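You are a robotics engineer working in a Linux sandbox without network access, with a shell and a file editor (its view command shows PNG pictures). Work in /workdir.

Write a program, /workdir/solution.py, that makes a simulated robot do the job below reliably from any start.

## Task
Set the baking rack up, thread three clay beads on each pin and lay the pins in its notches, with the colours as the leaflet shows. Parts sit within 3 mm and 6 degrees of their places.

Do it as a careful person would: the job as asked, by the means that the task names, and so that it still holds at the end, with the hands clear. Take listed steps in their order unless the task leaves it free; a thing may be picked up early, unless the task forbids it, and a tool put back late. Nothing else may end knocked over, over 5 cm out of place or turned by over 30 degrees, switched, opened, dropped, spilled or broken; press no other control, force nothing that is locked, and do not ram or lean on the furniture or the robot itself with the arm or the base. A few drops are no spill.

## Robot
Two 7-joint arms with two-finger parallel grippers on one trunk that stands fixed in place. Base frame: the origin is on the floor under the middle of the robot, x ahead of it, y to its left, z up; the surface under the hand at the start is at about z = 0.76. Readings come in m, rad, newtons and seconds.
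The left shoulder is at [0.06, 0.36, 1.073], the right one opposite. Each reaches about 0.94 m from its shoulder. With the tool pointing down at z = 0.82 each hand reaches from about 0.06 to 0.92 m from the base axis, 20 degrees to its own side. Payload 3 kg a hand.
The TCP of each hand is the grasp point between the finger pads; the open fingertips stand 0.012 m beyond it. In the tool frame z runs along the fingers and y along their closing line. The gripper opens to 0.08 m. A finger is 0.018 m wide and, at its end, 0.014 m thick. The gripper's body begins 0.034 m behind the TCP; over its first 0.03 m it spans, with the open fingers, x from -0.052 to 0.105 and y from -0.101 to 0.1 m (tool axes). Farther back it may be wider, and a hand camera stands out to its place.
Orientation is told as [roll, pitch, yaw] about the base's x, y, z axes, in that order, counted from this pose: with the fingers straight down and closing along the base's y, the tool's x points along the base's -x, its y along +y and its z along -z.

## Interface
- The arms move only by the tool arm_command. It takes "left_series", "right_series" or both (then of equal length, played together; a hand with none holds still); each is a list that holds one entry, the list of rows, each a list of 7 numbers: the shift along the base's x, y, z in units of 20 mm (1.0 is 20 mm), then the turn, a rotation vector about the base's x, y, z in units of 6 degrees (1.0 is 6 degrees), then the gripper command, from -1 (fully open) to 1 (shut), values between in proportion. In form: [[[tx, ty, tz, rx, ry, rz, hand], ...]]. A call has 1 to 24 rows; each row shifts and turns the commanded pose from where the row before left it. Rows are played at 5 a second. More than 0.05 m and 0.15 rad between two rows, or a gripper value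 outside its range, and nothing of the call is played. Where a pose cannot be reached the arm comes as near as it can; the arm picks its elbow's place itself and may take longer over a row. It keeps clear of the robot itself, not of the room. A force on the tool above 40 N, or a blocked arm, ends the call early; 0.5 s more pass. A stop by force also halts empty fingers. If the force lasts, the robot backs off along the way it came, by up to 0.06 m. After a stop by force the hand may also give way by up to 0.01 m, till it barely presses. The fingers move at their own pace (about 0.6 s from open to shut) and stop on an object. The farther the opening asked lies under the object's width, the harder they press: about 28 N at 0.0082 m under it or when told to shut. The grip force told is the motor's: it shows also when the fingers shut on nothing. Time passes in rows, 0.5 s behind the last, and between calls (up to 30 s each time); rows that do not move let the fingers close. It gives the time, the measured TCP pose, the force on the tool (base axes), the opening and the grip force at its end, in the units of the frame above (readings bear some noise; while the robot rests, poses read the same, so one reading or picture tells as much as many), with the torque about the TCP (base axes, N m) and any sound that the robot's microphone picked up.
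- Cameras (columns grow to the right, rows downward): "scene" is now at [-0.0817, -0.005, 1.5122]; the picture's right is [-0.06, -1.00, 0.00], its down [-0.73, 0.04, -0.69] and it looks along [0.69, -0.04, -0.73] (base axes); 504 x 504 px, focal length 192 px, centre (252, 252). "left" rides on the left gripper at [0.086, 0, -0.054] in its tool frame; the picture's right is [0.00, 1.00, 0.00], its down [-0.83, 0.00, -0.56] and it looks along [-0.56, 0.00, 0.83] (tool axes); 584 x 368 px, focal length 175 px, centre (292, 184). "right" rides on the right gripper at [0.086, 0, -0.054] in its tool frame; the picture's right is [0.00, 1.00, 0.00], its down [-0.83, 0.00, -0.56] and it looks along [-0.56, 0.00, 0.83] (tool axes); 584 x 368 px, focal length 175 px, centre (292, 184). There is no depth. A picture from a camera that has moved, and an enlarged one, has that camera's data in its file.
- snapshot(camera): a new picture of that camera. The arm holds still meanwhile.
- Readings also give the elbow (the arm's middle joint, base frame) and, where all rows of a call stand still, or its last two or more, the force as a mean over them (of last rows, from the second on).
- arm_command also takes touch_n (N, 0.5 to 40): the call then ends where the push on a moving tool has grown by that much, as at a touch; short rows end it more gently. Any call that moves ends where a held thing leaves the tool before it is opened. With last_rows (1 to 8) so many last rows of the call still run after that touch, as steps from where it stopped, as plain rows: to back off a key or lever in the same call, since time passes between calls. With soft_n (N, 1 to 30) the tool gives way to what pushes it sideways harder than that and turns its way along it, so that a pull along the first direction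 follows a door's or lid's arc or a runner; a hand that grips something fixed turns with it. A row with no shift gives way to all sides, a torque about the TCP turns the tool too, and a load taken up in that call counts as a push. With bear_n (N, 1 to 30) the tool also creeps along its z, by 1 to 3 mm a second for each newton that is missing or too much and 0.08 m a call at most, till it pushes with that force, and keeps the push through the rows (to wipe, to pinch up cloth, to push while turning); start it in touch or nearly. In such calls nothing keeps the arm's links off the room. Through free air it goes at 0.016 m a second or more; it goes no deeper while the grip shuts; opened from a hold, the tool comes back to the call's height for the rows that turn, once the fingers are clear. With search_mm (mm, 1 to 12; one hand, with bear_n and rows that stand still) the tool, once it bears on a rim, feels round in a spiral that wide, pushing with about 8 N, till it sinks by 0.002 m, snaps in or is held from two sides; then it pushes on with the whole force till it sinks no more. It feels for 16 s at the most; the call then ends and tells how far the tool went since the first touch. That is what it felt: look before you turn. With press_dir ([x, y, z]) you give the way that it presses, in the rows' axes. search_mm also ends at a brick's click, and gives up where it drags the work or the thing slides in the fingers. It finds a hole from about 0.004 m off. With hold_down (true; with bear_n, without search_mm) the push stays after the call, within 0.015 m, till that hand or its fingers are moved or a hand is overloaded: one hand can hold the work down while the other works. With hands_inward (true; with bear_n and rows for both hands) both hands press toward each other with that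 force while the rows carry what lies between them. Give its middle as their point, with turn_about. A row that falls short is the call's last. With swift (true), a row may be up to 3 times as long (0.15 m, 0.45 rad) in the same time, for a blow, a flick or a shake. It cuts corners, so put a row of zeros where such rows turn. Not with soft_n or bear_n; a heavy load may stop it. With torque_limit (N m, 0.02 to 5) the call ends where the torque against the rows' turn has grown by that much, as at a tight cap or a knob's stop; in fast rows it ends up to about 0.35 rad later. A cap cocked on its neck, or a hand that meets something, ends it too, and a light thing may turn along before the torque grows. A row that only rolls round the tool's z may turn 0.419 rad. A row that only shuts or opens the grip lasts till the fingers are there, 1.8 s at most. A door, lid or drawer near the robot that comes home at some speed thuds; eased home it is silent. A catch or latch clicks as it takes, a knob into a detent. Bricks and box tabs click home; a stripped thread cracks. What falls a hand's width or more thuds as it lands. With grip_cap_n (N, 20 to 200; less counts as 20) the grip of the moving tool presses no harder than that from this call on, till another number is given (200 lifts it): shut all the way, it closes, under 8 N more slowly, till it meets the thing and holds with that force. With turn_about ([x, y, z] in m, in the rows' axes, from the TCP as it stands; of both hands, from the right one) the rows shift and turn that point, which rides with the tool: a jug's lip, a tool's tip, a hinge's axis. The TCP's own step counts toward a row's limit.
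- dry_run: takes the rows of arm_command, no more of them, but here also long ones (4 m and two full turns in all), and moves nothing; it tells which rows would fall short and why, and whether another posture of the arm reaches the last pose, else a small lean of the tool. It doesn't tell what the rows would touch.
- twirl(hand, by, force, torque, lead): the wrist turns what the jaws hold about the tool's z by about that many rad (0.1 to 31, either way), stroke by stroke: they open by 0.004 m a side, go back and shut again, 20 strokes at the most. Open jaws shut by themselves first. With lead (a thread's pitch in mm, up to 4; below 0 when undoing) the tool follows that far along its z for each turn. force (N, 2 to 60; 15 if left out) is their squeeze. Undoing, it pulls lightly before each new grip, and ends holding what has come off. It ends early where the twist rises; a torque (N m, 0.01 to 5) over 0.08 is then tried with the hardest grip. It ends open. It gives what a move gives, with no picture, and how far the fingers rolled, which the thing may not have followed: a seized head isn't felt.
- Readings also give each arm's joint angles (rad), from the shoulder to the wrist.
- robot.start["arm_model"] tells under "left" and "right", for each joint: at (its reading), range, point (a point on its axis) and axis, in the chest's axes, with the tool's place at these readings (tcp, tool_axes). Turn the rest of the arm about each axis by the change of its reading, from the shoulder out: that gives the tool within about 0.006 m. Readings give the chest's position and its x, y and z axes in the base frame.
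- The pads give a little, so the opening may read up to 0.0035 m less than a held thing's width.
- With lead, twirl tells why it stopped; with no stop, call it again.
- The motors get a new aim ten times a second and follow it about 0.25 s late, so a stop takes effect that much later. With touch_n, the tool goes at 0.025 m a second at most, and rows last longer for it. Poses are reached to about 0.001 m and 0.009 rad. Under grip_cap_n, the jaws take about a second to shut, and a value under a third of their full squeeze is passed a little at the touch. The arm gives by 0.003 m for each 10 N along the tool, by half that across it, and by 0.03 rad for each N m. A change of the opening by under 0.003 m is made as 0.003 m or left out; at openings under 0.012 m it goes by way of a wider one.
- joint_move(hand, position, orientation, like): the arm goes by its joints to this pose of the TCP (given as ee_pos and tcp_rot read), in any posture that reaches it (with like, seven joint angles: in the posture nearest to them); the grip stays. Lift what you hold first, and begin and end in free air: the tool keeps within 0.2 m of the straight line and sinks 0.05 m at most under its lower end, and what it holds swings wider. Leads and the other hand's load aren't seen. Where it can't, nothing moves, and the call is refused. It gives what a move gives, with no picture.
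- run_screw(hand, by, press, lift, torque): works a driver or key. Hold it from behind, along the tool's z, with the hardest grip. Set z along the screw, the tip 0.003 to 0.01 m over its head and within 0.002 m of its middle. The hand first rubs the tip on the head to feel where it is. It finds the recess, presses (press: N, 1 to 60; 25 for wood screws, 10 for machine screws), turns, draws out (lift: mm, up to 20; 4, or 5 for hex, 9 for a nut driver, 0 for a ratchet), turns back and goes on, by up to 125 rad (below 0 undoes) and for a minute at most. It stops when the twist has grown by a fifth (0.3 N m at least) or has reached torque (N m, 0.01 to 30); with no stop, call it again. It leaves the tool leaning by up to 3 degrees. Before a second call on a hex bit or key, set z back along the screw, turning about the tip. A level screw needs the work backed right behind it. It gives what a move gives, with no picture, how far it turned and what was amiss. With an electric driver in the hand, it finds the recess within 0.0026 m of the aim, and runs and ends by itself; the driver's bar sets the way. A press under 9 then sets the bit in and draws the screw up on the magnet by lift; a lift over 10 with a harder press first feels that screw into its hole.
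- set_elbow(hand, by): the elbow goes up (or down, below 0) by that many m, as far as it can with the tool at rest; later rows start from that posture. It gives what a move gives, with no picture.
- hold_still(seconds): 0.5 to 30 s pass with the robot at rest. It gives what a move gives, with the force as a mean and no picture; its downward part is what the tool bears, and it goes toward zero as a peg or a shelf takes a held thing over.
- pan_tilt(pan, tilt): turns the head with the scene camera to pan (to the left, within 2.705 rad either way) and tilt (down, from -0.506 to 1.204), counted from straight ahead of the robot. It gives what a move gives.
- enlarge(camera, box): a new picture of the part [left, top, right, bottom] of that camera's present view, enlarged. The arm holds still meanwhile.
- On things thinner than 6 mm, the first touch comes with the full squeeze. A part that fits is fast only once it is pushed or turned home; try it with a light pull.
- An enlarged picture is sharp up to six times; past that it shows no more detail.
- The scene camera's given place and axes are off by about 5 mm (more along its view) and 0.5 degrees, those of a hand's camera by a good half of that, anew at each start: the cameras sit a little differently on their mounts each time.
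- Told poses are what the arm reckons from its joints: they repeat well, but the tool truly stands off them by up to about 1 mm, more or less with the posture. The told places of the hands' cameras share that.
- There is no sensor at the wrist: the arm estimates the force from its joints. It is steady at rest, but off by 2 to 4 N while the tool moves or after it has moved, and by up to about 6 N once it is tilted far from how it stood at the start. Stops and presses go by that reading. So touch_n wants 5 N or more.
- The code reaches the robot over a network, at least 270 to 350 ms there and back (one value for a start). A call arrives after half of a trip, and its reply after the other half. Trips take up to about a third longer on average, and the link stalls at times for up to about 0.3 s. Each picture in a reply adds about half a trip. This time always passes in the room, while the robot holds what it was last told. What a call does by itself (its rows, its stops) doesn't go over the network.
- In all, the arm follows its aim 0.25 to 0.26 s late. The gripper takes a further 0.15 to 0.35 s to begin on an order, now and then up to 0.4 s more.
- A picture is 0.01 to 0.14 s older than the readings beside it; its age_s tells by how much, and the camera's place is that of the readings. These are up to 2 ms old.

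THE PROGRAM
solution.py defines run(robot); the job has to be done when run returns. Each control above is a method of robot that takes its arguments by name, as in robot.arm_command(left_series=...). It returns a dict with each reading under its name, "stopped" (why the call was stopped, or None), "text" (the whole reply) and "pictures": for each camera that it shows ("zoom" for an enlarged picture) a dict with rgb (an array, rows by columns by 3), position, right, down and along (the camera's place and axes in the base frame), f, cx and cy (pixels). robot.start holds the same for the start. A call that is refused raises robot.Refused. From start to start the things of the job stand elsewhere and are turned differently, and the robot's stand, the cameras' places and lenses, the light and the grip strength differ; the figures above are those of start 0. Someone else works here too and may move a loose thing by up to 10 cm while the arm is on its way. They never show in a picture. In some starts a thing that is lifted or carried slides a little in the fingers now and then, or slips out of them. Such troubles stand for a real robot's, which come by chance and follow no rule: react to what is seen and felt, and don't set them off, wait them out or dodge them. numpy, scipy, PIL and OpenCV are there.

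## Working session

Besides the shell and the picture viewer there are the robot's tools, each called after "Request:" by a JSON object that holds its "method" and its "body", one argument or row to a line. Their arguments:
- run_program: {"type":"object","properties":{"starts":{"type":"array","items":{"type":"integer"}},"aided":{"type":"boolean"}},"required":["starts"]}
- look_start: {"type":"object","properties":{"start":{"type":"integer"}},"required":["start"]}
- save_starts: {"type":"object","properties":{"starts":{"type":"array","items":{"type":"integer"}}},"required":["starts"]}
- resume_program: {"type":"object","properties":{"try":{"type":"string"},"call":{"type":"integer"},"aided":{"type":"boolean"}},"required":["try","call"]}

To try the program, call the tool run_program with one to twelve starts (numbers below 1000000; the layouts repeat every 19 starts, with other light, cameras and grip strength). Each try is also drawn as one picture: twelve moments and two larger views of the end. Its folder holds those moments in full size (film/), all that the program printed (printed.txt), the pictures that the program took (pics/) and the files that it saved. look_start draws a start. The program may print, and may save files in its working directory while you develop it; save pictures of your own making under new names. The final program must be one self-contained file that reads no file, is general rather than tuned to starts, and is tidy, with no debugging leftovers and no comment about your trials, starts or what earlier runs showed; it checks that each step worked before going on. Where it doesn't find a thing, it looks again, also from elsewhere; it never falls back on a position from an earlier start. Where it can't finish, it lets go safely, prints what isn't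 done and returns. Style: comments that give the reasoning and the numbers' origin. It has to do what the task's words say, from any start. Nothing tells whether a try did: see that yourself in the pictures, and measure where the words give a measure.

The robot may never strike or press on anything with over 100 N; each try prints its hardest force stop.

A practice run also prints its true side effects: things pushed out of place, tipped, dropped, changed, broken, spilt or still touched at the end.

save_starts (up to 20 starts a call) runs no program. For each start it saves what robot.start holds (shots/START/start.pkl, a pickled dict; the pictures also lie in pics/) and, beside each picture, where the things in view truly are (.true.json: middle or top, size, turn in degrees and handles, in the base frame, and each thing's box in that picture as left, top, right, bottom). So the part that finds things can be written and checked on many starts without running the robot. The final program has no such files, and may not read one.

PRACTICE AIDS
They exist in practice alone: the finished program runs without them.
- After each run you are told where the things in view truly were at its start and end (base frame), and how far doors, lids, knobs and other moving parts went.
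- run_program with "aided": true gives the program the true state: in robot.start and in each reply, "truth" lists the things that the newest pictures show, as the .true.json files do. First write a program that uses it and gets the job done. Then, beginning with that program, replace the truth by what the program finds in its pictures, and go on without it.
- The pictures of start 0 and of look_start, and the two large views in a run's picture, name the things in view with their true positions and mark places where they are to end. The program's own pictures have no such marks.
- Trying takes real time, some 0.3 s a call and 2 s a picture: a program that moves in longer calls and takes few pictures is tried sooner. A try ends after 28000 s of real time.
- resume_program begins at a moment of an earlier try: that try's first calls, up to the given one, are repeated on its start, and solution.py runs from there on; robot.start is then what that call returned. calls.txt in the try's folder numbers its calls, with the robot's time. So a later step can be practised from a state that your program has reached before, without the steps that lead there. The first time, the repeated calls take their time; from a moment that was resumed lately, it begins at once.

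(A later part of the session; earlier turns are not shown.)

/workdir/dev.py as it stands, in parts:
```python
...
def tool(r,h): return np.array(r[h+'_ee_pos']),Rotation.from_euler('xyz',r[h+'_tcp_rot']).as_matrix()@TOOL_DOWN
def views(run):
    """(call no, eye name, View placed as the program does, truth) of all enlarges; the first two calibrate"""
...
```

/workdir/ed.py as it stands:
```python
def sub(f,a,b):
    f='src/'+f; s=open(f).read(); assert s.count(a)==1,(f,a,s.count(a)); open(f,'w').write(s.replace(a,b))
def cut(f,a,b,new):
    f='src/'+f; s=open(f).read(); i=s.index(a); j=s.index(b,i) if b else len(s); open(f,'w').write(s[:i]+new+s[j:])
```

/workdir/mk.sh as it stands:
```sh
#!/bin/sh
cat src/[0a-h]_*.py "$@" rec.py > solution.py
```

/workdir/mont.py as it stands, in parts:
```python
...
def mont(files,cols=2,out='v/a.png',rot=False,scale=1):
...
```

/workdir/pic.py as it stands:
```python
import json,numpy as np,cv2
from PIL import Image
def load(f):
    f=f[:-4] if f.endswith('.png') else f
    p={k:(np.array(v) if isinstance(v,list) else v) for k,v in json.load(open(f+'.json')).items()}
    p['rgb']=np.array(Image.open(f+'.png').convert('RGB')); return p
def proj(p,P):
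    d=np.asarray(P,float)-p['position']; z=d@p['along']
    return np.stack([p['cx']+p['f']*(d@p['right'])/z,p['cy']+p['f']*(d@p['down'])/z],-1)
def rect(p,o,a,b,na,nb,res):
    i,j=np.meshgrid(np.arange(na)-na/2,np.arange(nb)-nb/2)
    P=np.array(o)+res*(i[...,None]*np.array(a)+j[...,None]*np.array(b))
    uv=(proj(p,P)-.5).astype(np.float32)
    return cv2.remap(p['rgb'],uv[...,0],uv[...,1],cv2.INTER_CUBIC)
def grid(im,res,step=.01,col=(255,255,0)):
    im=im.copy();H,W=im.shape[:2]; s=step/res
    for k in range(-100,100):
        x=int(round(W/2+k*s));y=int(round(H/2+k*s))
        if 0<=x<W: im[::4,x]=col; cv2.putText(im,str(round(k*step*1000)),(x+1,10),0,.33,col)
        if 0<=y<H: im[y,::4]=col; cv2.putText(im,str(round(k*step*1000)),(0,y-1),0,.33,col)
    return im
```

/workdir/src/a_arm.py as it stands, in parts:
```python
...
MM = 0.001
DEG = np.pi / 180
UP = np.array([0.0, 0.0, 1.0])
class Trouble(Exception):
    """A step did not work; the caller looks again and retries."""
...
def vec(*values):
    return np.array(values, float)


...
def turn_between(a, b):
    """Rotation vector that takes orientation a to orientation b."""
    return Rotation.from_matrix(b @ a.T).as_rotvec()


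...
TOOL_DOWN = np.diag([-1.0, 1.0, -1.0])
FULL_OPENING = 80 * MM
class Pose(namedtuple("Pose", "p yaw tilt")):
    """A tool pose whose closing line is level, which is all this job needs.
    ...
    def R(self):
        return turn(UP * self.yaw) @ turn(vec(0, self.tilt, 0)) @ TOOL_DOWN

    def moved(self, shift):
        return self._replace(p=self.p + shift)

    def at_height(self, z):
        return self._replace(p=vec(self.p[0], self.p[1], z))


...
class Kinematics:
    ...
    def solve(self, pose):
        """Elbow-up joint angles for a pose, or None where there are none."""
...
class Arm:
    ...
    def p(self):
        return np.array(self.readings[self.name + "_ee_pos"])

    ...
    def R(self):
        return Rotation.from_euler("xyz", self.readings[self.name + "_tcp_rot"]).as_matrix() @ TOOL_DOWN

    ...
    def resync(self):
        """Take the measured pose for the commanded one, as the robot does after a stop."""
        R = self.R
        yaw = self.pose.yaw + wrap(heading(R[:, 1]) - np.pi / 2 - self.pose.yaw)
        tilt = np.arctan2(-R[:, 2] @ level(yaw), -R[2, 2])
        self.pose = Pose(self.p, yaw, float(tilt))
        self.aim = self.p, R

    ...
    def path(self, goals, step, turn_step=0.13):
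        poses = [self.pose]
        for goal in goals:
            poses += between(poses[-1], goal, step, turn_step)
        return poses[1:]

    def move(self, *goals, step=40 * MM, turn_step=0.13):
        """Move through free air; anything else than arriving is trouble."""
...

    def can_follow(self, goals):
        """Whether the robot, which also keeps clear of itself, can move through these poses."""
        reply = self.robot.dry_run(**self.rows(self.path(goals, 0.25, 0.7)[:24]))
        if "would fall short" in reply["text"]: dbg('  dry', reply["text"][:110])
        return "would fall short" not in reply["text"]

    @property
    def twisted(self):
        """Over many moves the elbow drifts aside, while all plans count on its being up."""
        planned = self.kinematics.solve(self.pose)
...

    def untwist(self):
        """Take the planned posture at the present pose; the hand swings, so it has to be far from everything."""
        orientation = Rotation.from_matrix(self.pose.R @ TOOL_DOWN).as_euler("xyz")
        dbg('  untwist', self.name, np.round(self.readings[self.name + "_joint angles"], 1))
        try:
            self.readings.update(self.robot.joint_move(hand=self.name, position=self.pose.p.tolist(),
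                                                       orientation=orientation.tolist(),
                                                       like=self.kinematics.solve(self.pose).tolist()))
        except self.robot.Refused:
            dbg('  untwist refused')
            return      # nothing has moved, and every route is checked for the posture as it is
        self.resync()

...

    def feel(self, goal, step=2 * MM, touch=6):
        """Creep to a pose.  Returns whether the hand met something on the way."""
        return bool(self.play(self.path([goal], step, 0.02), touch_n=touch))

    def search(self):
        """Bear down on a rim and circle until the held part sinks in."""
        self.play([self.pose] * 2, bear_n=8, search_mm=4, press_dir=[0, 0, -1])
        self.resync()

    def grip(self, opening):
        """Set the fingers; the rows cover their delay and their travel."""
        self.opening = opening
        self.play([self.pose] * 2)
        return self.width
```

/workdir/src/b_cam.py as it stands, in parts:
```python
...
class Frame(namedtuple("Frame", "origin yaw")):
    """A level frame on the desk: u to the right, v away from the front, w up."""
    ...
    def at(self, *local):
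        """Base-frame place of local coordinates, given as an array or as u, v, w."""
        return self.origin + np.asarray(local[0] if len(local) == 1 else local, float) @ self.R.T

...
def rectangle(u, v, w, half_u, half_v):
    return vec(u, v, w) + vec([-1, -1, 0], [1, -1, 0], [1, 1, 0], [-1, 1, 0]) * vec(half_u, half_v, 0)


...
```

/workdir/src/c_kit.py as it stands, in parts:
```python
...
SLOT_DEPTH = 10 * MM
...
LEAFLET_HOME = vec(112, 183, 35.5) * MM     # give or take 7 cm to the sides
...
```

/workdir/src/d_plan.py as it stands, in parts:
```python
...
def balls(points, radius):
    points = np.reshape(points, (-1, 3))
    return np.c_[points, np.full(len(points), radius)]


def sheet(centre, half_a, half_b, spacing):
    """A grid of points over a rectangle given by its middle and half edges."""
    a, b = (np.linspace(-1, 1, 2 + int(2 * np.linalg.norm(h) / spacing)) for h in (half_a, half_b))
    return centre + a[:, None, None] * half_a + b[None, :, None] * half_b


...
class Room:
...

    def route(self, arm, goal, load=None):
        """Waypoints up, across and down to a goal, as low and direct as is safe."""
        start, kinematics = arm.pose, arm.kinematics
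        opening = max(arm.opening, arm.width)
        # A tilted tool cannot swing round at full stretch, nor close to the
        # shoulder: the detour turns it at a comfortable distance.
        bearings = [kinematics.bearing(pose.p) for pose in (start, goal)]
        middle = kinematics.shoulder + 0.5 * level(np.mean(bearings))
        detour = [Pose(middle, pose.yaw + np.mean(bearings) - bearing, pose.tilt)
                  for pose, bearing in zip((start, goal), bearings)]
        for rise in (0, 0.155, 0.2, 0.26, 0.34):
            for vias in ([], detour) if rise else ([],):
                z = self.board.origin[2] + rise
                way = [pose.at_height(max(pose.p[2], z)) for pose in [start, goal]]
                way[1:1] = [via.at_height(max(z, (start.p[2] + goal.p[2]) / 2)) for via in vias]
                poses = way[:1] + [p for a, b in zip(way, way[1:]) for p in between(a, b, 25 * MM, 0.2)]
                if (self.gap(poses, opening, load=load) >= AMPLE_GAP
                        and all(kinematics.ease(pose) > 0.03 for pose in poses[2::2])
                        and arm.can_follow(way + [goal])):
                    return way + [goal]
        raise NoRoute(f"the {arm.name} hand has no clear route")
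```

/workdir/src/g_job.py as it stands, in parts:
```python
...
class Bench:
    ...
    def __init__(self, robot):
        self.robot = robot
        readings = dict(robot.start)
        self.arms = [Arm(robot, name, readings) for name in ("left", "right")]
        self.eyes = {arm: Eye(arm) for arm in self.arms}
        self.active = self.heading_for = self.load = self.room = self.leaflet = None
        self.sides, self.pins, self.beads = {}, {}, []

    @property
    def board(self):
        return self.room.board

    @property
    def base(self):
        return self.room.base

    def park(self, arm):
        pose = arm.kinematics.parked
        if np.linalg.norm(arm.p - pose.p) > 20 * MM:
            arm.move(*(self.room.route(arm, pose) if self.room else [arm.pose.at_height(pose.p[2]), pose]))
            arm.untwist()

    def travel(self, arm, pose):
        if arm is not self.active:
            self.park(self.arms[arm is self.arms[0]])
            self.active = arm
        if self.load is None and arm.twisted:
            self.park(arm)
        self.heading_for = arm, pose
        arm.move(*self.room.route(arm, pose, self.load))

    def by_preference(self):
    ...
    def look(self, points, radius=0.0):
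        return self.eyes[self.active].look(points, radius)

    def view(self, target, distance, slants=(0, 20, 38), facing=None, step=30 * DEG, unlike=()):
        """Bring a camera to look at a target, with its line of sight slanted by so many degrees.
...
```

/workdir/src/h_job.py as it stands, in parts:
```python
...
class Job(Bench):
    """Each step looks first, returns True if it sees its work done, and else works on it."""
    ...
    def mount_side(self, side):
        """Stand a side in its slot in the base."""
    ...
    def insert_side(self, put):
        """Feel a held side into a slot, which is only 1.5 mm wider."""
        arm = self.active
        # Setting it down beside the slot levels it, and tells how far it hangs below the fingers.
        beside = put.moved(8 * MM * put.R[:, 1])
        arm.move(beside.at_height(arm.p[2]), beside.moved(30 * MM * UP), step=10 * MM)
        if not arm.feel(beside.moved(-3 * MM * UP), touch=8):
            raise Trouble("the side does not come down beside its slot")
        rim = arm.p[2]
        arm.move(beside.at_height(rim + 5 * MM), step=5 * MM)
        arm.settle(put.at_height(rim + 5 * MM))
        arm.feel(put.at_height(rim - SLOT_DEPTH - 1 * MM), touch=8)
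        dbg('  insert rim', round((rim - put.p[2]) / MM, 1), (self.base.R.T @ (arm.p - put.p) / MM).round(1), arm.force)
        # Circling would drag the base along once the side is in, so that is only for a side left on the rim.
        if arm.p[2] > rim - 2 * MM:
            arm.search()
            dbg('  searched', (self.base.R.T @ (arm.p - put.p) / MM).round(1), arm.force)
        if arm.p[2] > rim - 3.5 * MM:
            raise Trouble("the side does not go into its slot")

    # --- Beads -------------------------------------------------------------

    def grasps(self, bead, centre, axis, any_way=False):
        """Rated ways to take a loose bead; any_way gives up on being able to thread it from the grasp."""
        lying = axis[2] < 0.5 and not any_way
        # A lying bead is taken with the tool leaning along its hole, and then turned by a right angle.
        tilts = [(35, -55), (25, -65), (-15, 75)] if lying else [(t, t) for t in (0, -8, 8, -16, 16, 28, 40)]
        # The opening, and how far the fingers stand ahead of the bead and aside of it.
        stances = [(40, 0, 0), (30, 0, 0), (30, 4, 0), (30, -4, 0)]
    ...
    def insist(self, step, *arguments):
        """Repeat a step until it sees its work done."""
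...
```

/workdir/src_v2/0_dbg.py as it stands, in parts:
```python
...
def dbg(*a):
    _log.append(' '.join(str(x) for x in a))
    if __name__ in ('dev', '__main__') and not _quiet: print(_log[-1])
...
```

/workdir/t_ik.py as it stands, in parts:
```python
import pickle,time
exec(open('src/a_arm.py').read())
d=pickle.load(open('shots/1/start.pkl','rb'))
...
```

```bash
cd /workdir; cat ed.py; cat > p1.py <<'E'
from ed import *
cut('a_arm.py','    def can_follow(self, goals):','    @property\n    def twisted','''    def can_follow(self, goals):
        """Whether the robot, which also keeps clear of itself, can move through these poses."""
        # Near a stretched wrist the exact way matters, so the rows are as short as one call allows.
        paths = (self.path(goals, 40 * MM * stretch, 0.13 * stretch) for stretch in 1.2 ** np.arange(16))
        reply = self.robot.dry_run(**self.rows(next(path for path in paths if len(path) <= 24)))
        if "would fall short" in reply["text"]: dbg('  dry', reply["text"][:110])
        return "would fall short" not in reply["text"]

''')
cut('a_arm.py','    def untwist(self):','    def feel(self','''    def swing(self, goal):
        """Go by the joints to a pose in its planned posture; the hand swings, so it has to be far from everything."""
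        orientation = Rotation.from_matrix(goal.R @ TOOL_DOWN).as_euler("xyz")
        dbg('  untwist', self.name, np.round(self.readings[self.name + "_joint angles"], 1))
        try:
            self.readings.update(self.robot.joint_move(hand=self.name, position=goal.p.tolist(),
                                                       orientation=orientation.tolist(),
                                                       like=self.kinematics.solve(goal).tolist()))
        except self.robot.Refused:
            dbg('  untwist refused')
            return      # nothing has moved, and every route is checked for the posture as it is
        self.pose = goal
        self.resync()

    def climb(self, z):
        """Go straight up toward a height as far as the arm can, however the hand is turned."""
        while self.p[2] < z - 5 * MM:
            before, hand = self.p, 1 - 2 * self.opening / FULL_OPENING
            rows = {self.name + "_series": [[[0, 0, 1, 0, 0, 0, hand]] * 2]}
            if "would fall short" in self.robot.dry_run(**rows)["text"]:
                break
            self.readings.update(self.robot.arm_command(**rows))
            if self.p[2] < before[2] + 20 * MM:
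                break
        self.resync()

    def settle(self, goal):
        """Arrive more exactly: a long move ends up to 1.5 mm and half a degree off, which a short one can make good."""
        for _ in range(3):
            self.resync()
            self.move(goal, step=10 * MM, turn_step=0.05)
            if np.linalg.norm(self.p - goal.p) < 0.6 * MM and np.linalg.norm(turn_between(self.R, goal.R)) < 0.4 * DEG:
                break

''')
cut('a_arm.py','    def search(self):','    def grip(self','')
cut('g_job.py','    def park(self, arm):','    def travel(self','''    def park(self, arm):
        pose = arm.kinematics.parked
        if np.linalg.norm(arm.p - pose.p) < 20 * MM:
            return
        try:
            arm.move(*(self.room.route(arm, pose) if self.room else [arm.pose.at_height(pose.p[2]), pose]))
        except Trouble as trouble:
            # A wrist that has wound itself up cannot follow a straight line, but its joints can still turn back.
            dbg('  ESCAPE', trouble)
            arm.climb(pose.p[2])
            if self.room and not self.room.can_swing(arm.p, pose.p):
                raise
        arm.swing(pose)

''')
sub('d_plan.py','''    def route(self, arm''','''    def can_swing(self, start, end):
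        """Whether there is room for a move by the joints, which strays 0.2 m aside and 0.05 m down."""
        things = np.concatenate(list(self.things.values()))
        way = np.linspace(start, end, 20)
        # The hand reaches another 0.1 m aside and, when it leans, some way below the tool.
        near = (np.linalg.norm((things[:, None, :3] - way)[..., :2], axis=2) < 0.3).any(1)
        return things[near, 2].max(initial=self.board.origin[2]) < min(start[2], end[2]) - 0.1

    def route(self, arm''')
cut('h_job.py','''        arm.move(beside.at_height(rim + 5 * MM), step=5 * MM)''','''    # --- Beads''','''        # It is tried by hops of about the slot's play, since circling under pressure would drag the loose base along.
        for along, aside, swing in ((0, 0, 0), (1.2, 0, 0), (-1.2, 0, 0), (0, 0.8, 0), (0, -0.8, 0),
                                    (0, 0, 0.5), (0, 0, -0.5), (3, 0, 0), (-3, 0, 0)):
            aim = Pose(Frame(put.p, put.yaw).at(along * MM, aside * MM, 0), put.yaw + swing * DEG, put.tilt)
            arm.move(arm.pose.at_height(rim + 4 * MM), step=5 * MM)
            arm.settle(aim.at_height(rim + 4 * MM))
            arm.feel(aim.at_height(rim - SLOT_DEPTH - 1 * MM), touch=8)
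            dbg('  insert rim', round((rim - put.p[2]) / MM, 1), (self.base.R.T @ (arm.p - put.p) / MM).round(1), arm.force)
            # Caught in the slot's mouth, it stops up to 3 mm under the rim.
            if arm.p[2] < rim - 3.5 * MM:
                return
        raise Trouble("the side does not go into its slot")

''')
E
python3 p1.py; grep -n "untwist\|search" src/*.py
cat > x_base.py <<'E'
def run(robot):
    job = Job(robot)
    for step in job.calibrate, job.find_kit, job.read_colours, job.survey:
        job.insist(step)
    old = job.let_go
    def let_go(opening=None):
        arm = job.active
        arm.move(arm.pose.moved(job.board.R @ vec(0, -35 * MM, 0)), step=3 * MM)
        old(opening)
    job.let_go = let_go
    job.mount_side(0)
    job.view(job.base.origin, 0.25, (30,))
    job.park(job.arms[0]); 
E
./mk.sh x_base.py
```

```text
def sub(f,a,b):
    f='src/'+f; s=open(f).read(); assert s.count(a)==1,(f,a,s.count(a)); open(f,'w').write(s.replace(a,b))
def cut(f,a,b,new):
    f='src/'+f; s=open(f).read(); i=s.index(a); j=s.index(b,i) if b else len(s); open(f,'w').write(s[:i]+new+s[j:])
src/a_arm.py:132:            # The seventh equation keeps the upper arm untwisted: elbow up.
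src/a_arm.py:263:        dbg('  untwist', self.name, np.round(self.readings[self.name + "_joint angles"], 1))
src/a_arm.py:269:            dbg('  untwist refused')
```

Request:
{"method": "run_program", "body": {
  "starts": [1],
  "aided": true
}}

```text
start 1: the program ran to its end; ended at 181 s after 83 calls; force stops 0; side effects: none; picture: runs/026_start1/film.png
truly, at the start (base frame, m): notched rack side middle [0.635, 0.265, 0.797], turned -90.0 degrees; notched rack side middle [0.635, 0.225, 0.797], turned -90.0 degrees; bead pin middle [0.57, 0.15, 0.835], turned -90.0 degrees; clay bead middle [0.448, -0.086, 0.77], turned 68.0 degrees; clay bead middle [0.583, -0.247, 0.779], turned -13.0 degrees; clay bead middle [0.553, -0.056, 0.779], turned 36.0 degrees; bead pin middle [0.635, 0.15, 0.835], turned -90.0 degrees; clay bead middle [0.506, 0.018, 0.779], turned -9.0 degrees; clay bead middle [0.509, -0.236, 0.779], turned 46.0 degrees; clay bead middle [0.508, -0.068, 0.779], turned -38.0 degrees; bead pin middle [0.7, 0.15, 0.835], turned -90.0 degrees; clay bead middle [0.776, -0.299, 0.77], turned -49.0 degrees; clay bead middle [0.631, -0.224, 0.779], turned -76.0 degrees; clay bead middle [0.635, -0.113, 0.779], turned 73.0 degrees; bead board middle [0.62, 0.01, 0.775], turned -90.0 degrees; baking rack base middle [0.66, 0.01, 0.776], turned -90.0 degrees
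truly, at the end (base frame, m): notched rack side middle [0.635, 0.265, 0.797], turned -90.0 degrees; notched rack side middle [0.626, -0.029, 0.797], turned -90.0 degrees; bead pin middle [0.57, 0.15, 0.835], turned -90.0 degrees; clay bead middle [0.448, -0.086, 0.77], turned 68.0 degrees; clay bead middle [0.583, -0.247, 0.779], turned -13.0 degrees; clay bead middle [0.547, -0.058, 0.779], turned 52.0 degrees; bead pin middle [0.635, 0.15, 0.835], turned -90.0 degrees; clay bead middle [0.506, 0.018, 0.779], turned -9.0 degrees; clay bead middle [0.509, -0.236, 0.779], turned 46.0 degrees; clay bead middle [0.508, -0.068, 0.779], turned -38.0 degrees; bead pin middle [0.7, 0.15, 0.835], turned -90.0 degrees; clay bead middle [0.776, -0.299, 0.77], turned -49.0 degrees; clay bead middle [0.631, -0.224, 0.779], turned -76.0 degrees; clay bead middle [0.635, -0.113, 0.779], turned 73.0 degrees
```

```bash
cd /workdir; python3 -c "
from PIL import Image
a=Image.open('runs/026_start1/film.png').crop((120,600,520,1000)); b=Image.open('runs/025_start1/film.png').crop((120,600,520,1000))
o=Image.new('RGB',(1400,560))
for k,i in enumerate((a,b)): o.paste(i.crop((130,100,280,220)).resize((700,560),Image.LANCZOS),(700*k,0))
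o.save('v/a.png')"
```

```text
(no output)
```

View /workdir/v/a.png

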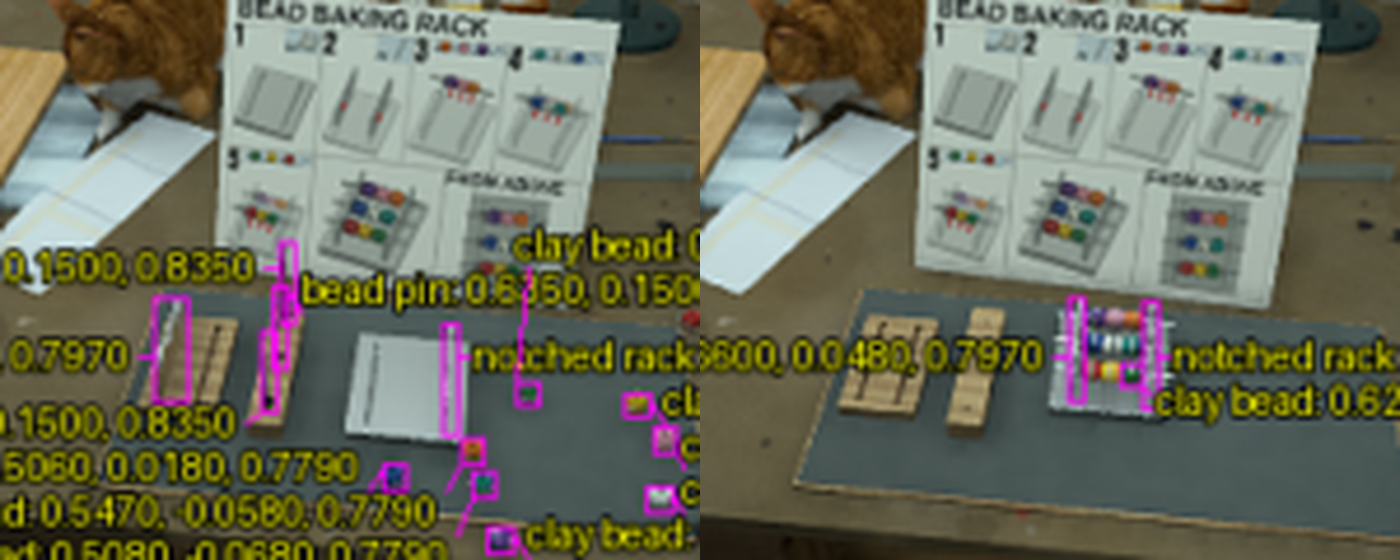

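```bash
cd /workdir; cat dev.py | head -70; cat mont.py; ls runs/025_start63/pics | grep zoom | grep png | sed -n 20,34p
```

```text
import json,glob,pickle,time,sys,os
from PIL import Image
for f in sorted(glob.glob('/workdir/src/[0a-y]_*.py')): exec(compile(open(f).read(),f,'exec'))
from mont import mont
from pic import load
np.set_printoptions(suppress=True,linewidth=170)
def V(f): return View.of(load(f))
def draw(view,edges,met=None,k=1):
    im=cv2.resize(np.clip(view.rgb,0,255).astype(np.uint8),None,fx=k,fy=k,interpolation=cv2.INTER_CUBIC)
    for i,e in enumerate(edges):
        px=e.pixels if hasattr(e,'pixels') else e
        for j,p in enumerate(px):
            c=(0,255,0) if met is None or met[i][j] else (255,0,255)
            x,y=np.floor(p*k).astype(int)
            if 0<=x<im.shape[1] and 0<=y<im.shape[0]: im[y:y+1+(k>1),x:x+1+(k>1)]=c
    return im
def replay(run):
    """list of (call index, name, kw, reply with pictures loaded) for the calls with pictures"""
    f=glob.glob(run+'/**/log.pkl',recursive=True)[0]; log=pickle.load(open(f,'rb'))
    files=sorted(glob.glob(run+'/pics/*.json')); files=[x for x in files if not x.endswith('true.json') and '/000_' not in x]
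    files.sort(key=lambda x:int(os.path.basename(x).split('_')[0]))
    k=0; out=[]; rd={}
    for i,(n,kw,r) in enumerate(log):
        rd.update(r); r=dict(rd); 
        if i==0:
            for c,p in r['pictures'].items(): p['file']=run+'/pics/000_'+c+'.png'
        else:
            for c,p in r['pictures'].items():
                p['file']=files[k][:-5]+'.png'; k+=1
        out.append((i,n,kw,r))
    assert k==len(files),(k,len(files))
    return out
def rgb(p): return np.array(Image.open(p['file']).convert('RGB'))
def tool(r,h): return np.array(r[h+'_ee_pos']),Rotation.from_euler('xyz',r[h+'_tcp_rot']).as_matrix()@TOOL_DOWN
def views(run):
    """(call no, eye name, View placed as the program does, truth) of all enlarges; the first two calibrate"""
    L=replay(run); st=L[0][3]; out=[]
    class A: pass
    eyes={}
    for i,n,kw,r in L:
        if n!='enlarge' or kw['camera']=='scene': continue
        h=kw['camera']; pic=dict(r['pictures']['zoom']); pic['rgb']=rgb(pic)
        if h not in eyes or not eyes[h].ok:
            a=A(); a.name=h; a.robot=A(); a.robot.start={'pictures':{h:dict(st['pictures'][h],rgb=np.zeros((368,584,3)))}}
            eyes[h]=e=Eye(a); a.p,a.R=tool(r,h); a.width=r[h+'_gripper_width']
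            a.robot.enlarge=lambda **k:{'pictures':{'zoom':pic}}; e.ok=e.calibrate()
        e=eyes[h]; e.arm.p,e.arm.R=tool(r,h)
        v=e.placed(View.of(pic)); out.append(namedtuple('Shot','i hand view truth p R width file told')(i,h,v,r.get('truth',[]),e.arm.p,e.arm.R,r[h+'_gripper_width'],pic['file'],pic['position']))
    return out
def true_board(s):
    from tab import things,frame
    c,R,yaw=frame(things(s%19)); return Frame(vec(*c,.783),yaw*DEG)
import sys,numpy as np
from PIL import Image,ImageDraw
def mont(files,cols=2,out='v/a.png',rot=False,scale=1):
    ims=[Image.open(f).convert('RGB') if isinstance(f,str) else Image.fromarray(np.clip(np.nan_to_num(f),0,255).astype(np.uint8)).convert('RGB') for f in files]
    if rot: ims=[i.rotate(180) for i in ims]
    if scale!=1: ims=[i.resize((int(i.width*scale),int(i.height*scale)),Image.LANCZOS) for i in ims]
    w=max(i.width for i in ims);h=max(i.height for i in ims)
    rows=-(-len(ims)//cols)
    g=Image.new('RGB',(w*cols,h*rows))
    d=ImageDraw.Draw(g)
    for k,i in enumerate(ims):
        g.paste(i,((k%cols)*w,(k//cols)*h))
        if isinstance(files[k],str): d.text(((k%cols)*w+3,(k//cols)*h+3),files[k].split('/')[-1][:-4],fill=(255,255,0))
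    g.save(out)
if __name__=='__main__':
    a=sys.argv[1:]
    o={}
    while '=' in a[0]:
        k,v=a.pop(0).split('='); o[k]=v if k=='out' else eval(v)
    mont(a,**o)
149_zoom.png
159_zoom.png
162_zoom.png
165_zoom.png
168_zoom.png
171_zoom.png
180_zoom.png
189_zoom.png
192_zoom.png
196_zoom.png
199_zoom.png
202_zoom.png
205_zoom.png
208_zoom.png
211_zoom.png
```

```bash
cd /workdir; python3 - <<'E'
from dev import *
S=views('runs/025_start63')
print([(s.i,s.file[-12:]) for s in S if 90<s.i<175])
mont([s.file for s in S if s.i in(95,116,119,127,130,133)][:6],cols=2)
E
```

```text
[(92, '118_zoom.png'), (95, '122_zoom.png'), (116, '146_zoom.png'), (119, '149_zoom.png'), (127, '159_zoom.png'), (130, '162_zoom.png'), (133, '165_zoom.png'), (136, '168_zoom.png'), (139, '171_zoom.png'), (147, '180_zoom.png'), (155, '189_zoom.png'), (158, '192_zoom.png'), (161, '196_zoom.png'), (164, '199_zoom.png'), (167, '202_zoom.png'), (170, '205_zoom.png'), (173, '208_zoom.png')]
```

View /workdir/v/a.png

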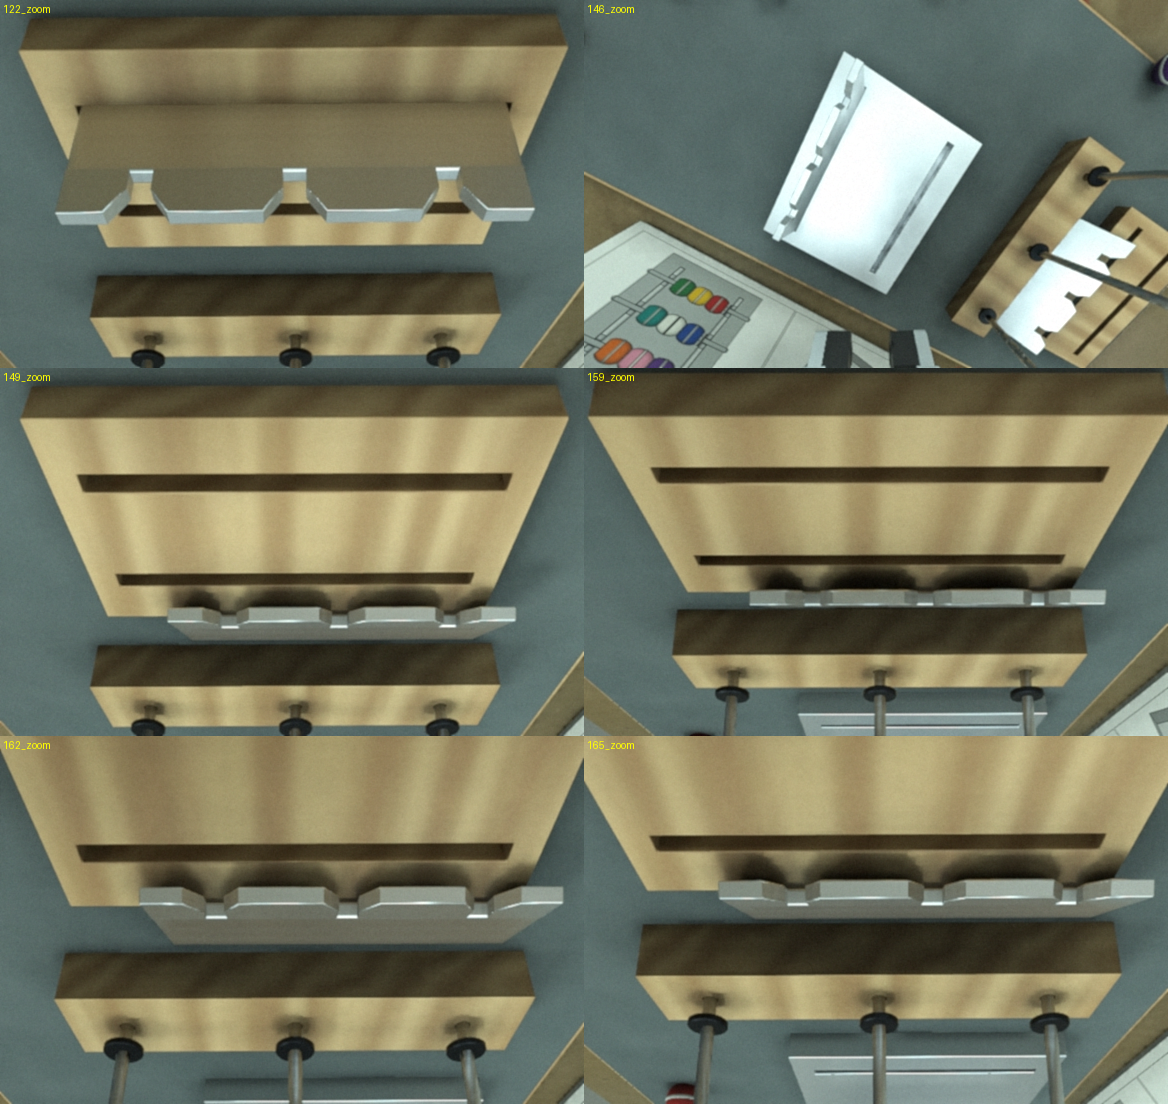

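```bash
cd /workdir; cat > x_drop.py <<'E'
def run(robot):
    job = Job(robot)
    rng = np.random.default_rng(int(abs(robot.start['pictures']['scene']['position'][0])*1e6))
    for step in job.calibrate, job.find_kit:
        job.insist(step)
    job.leaflet = Frame(job.board.at(LEAFLET_HOME), job.board.yaw)
    hover = job.hover
    class Dropped(Exception): pass
    def drop(base, pose, rise):
        arm = job.active
        poses = arm.path(job.room.route(arm, pose.moved(rise * UP), job.load), 40 * MM) + [pose.moved(rise * UP)] * 2
        k = rng.integers(0, len(poses) - 1)
        rows = np.array(arm.rows(poses[:k + 3])[arm.name + '_series'][0]); rows[k:, 6] = 0.5
        arm.readings.update(robot.arm_command(**{arm.name + '_series': [rows[:24].tolist()]}))
        arm.opening = 20 * MM; arm.resync(); job.load = job.opened_to = None
        arm.move(arm.pose.at_height(0.99))
        dbg('DROP', k, len(poses))
        raise Dropped
    first = rng.integers(0, 2)
    if first:
        job.insist(job.mount_side, 0)
    job.hover = drop
    for side in range(first, 2):
        try: job.mount_side(side)
        except Dropped: pass
        except Trouble: return
        for u in -0.17, 0.0:
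            m = job.board.at(u, -0.025, 0)
            job.view(m, 0.3, (0, 20, 38)); job.look(job.board.at(rectangle(u, -0.025, 0, 0.13, 0.13)))
        T = [t for t in job.arms[0].readings['truth'] if 'side' in t['name'] and t['tilt'] > 2]
        dbg(T)
        for t in T:
            c = np.array(t['centre']); job.room.things['x', side] = balls(c + sheet(0 * c, vec(.06, 0, 0), vec(0, .06, 0), .01), .02)
            yaws = []
            for k in range(2):
                job.view(c, 0.2, (20, 35, 0), unlike=yaws); yaws.append(job.active.pose.yaw); job.look(c, 70 * MM)
E
./mk.sh x_drop.py
```

```text
(no output)
```

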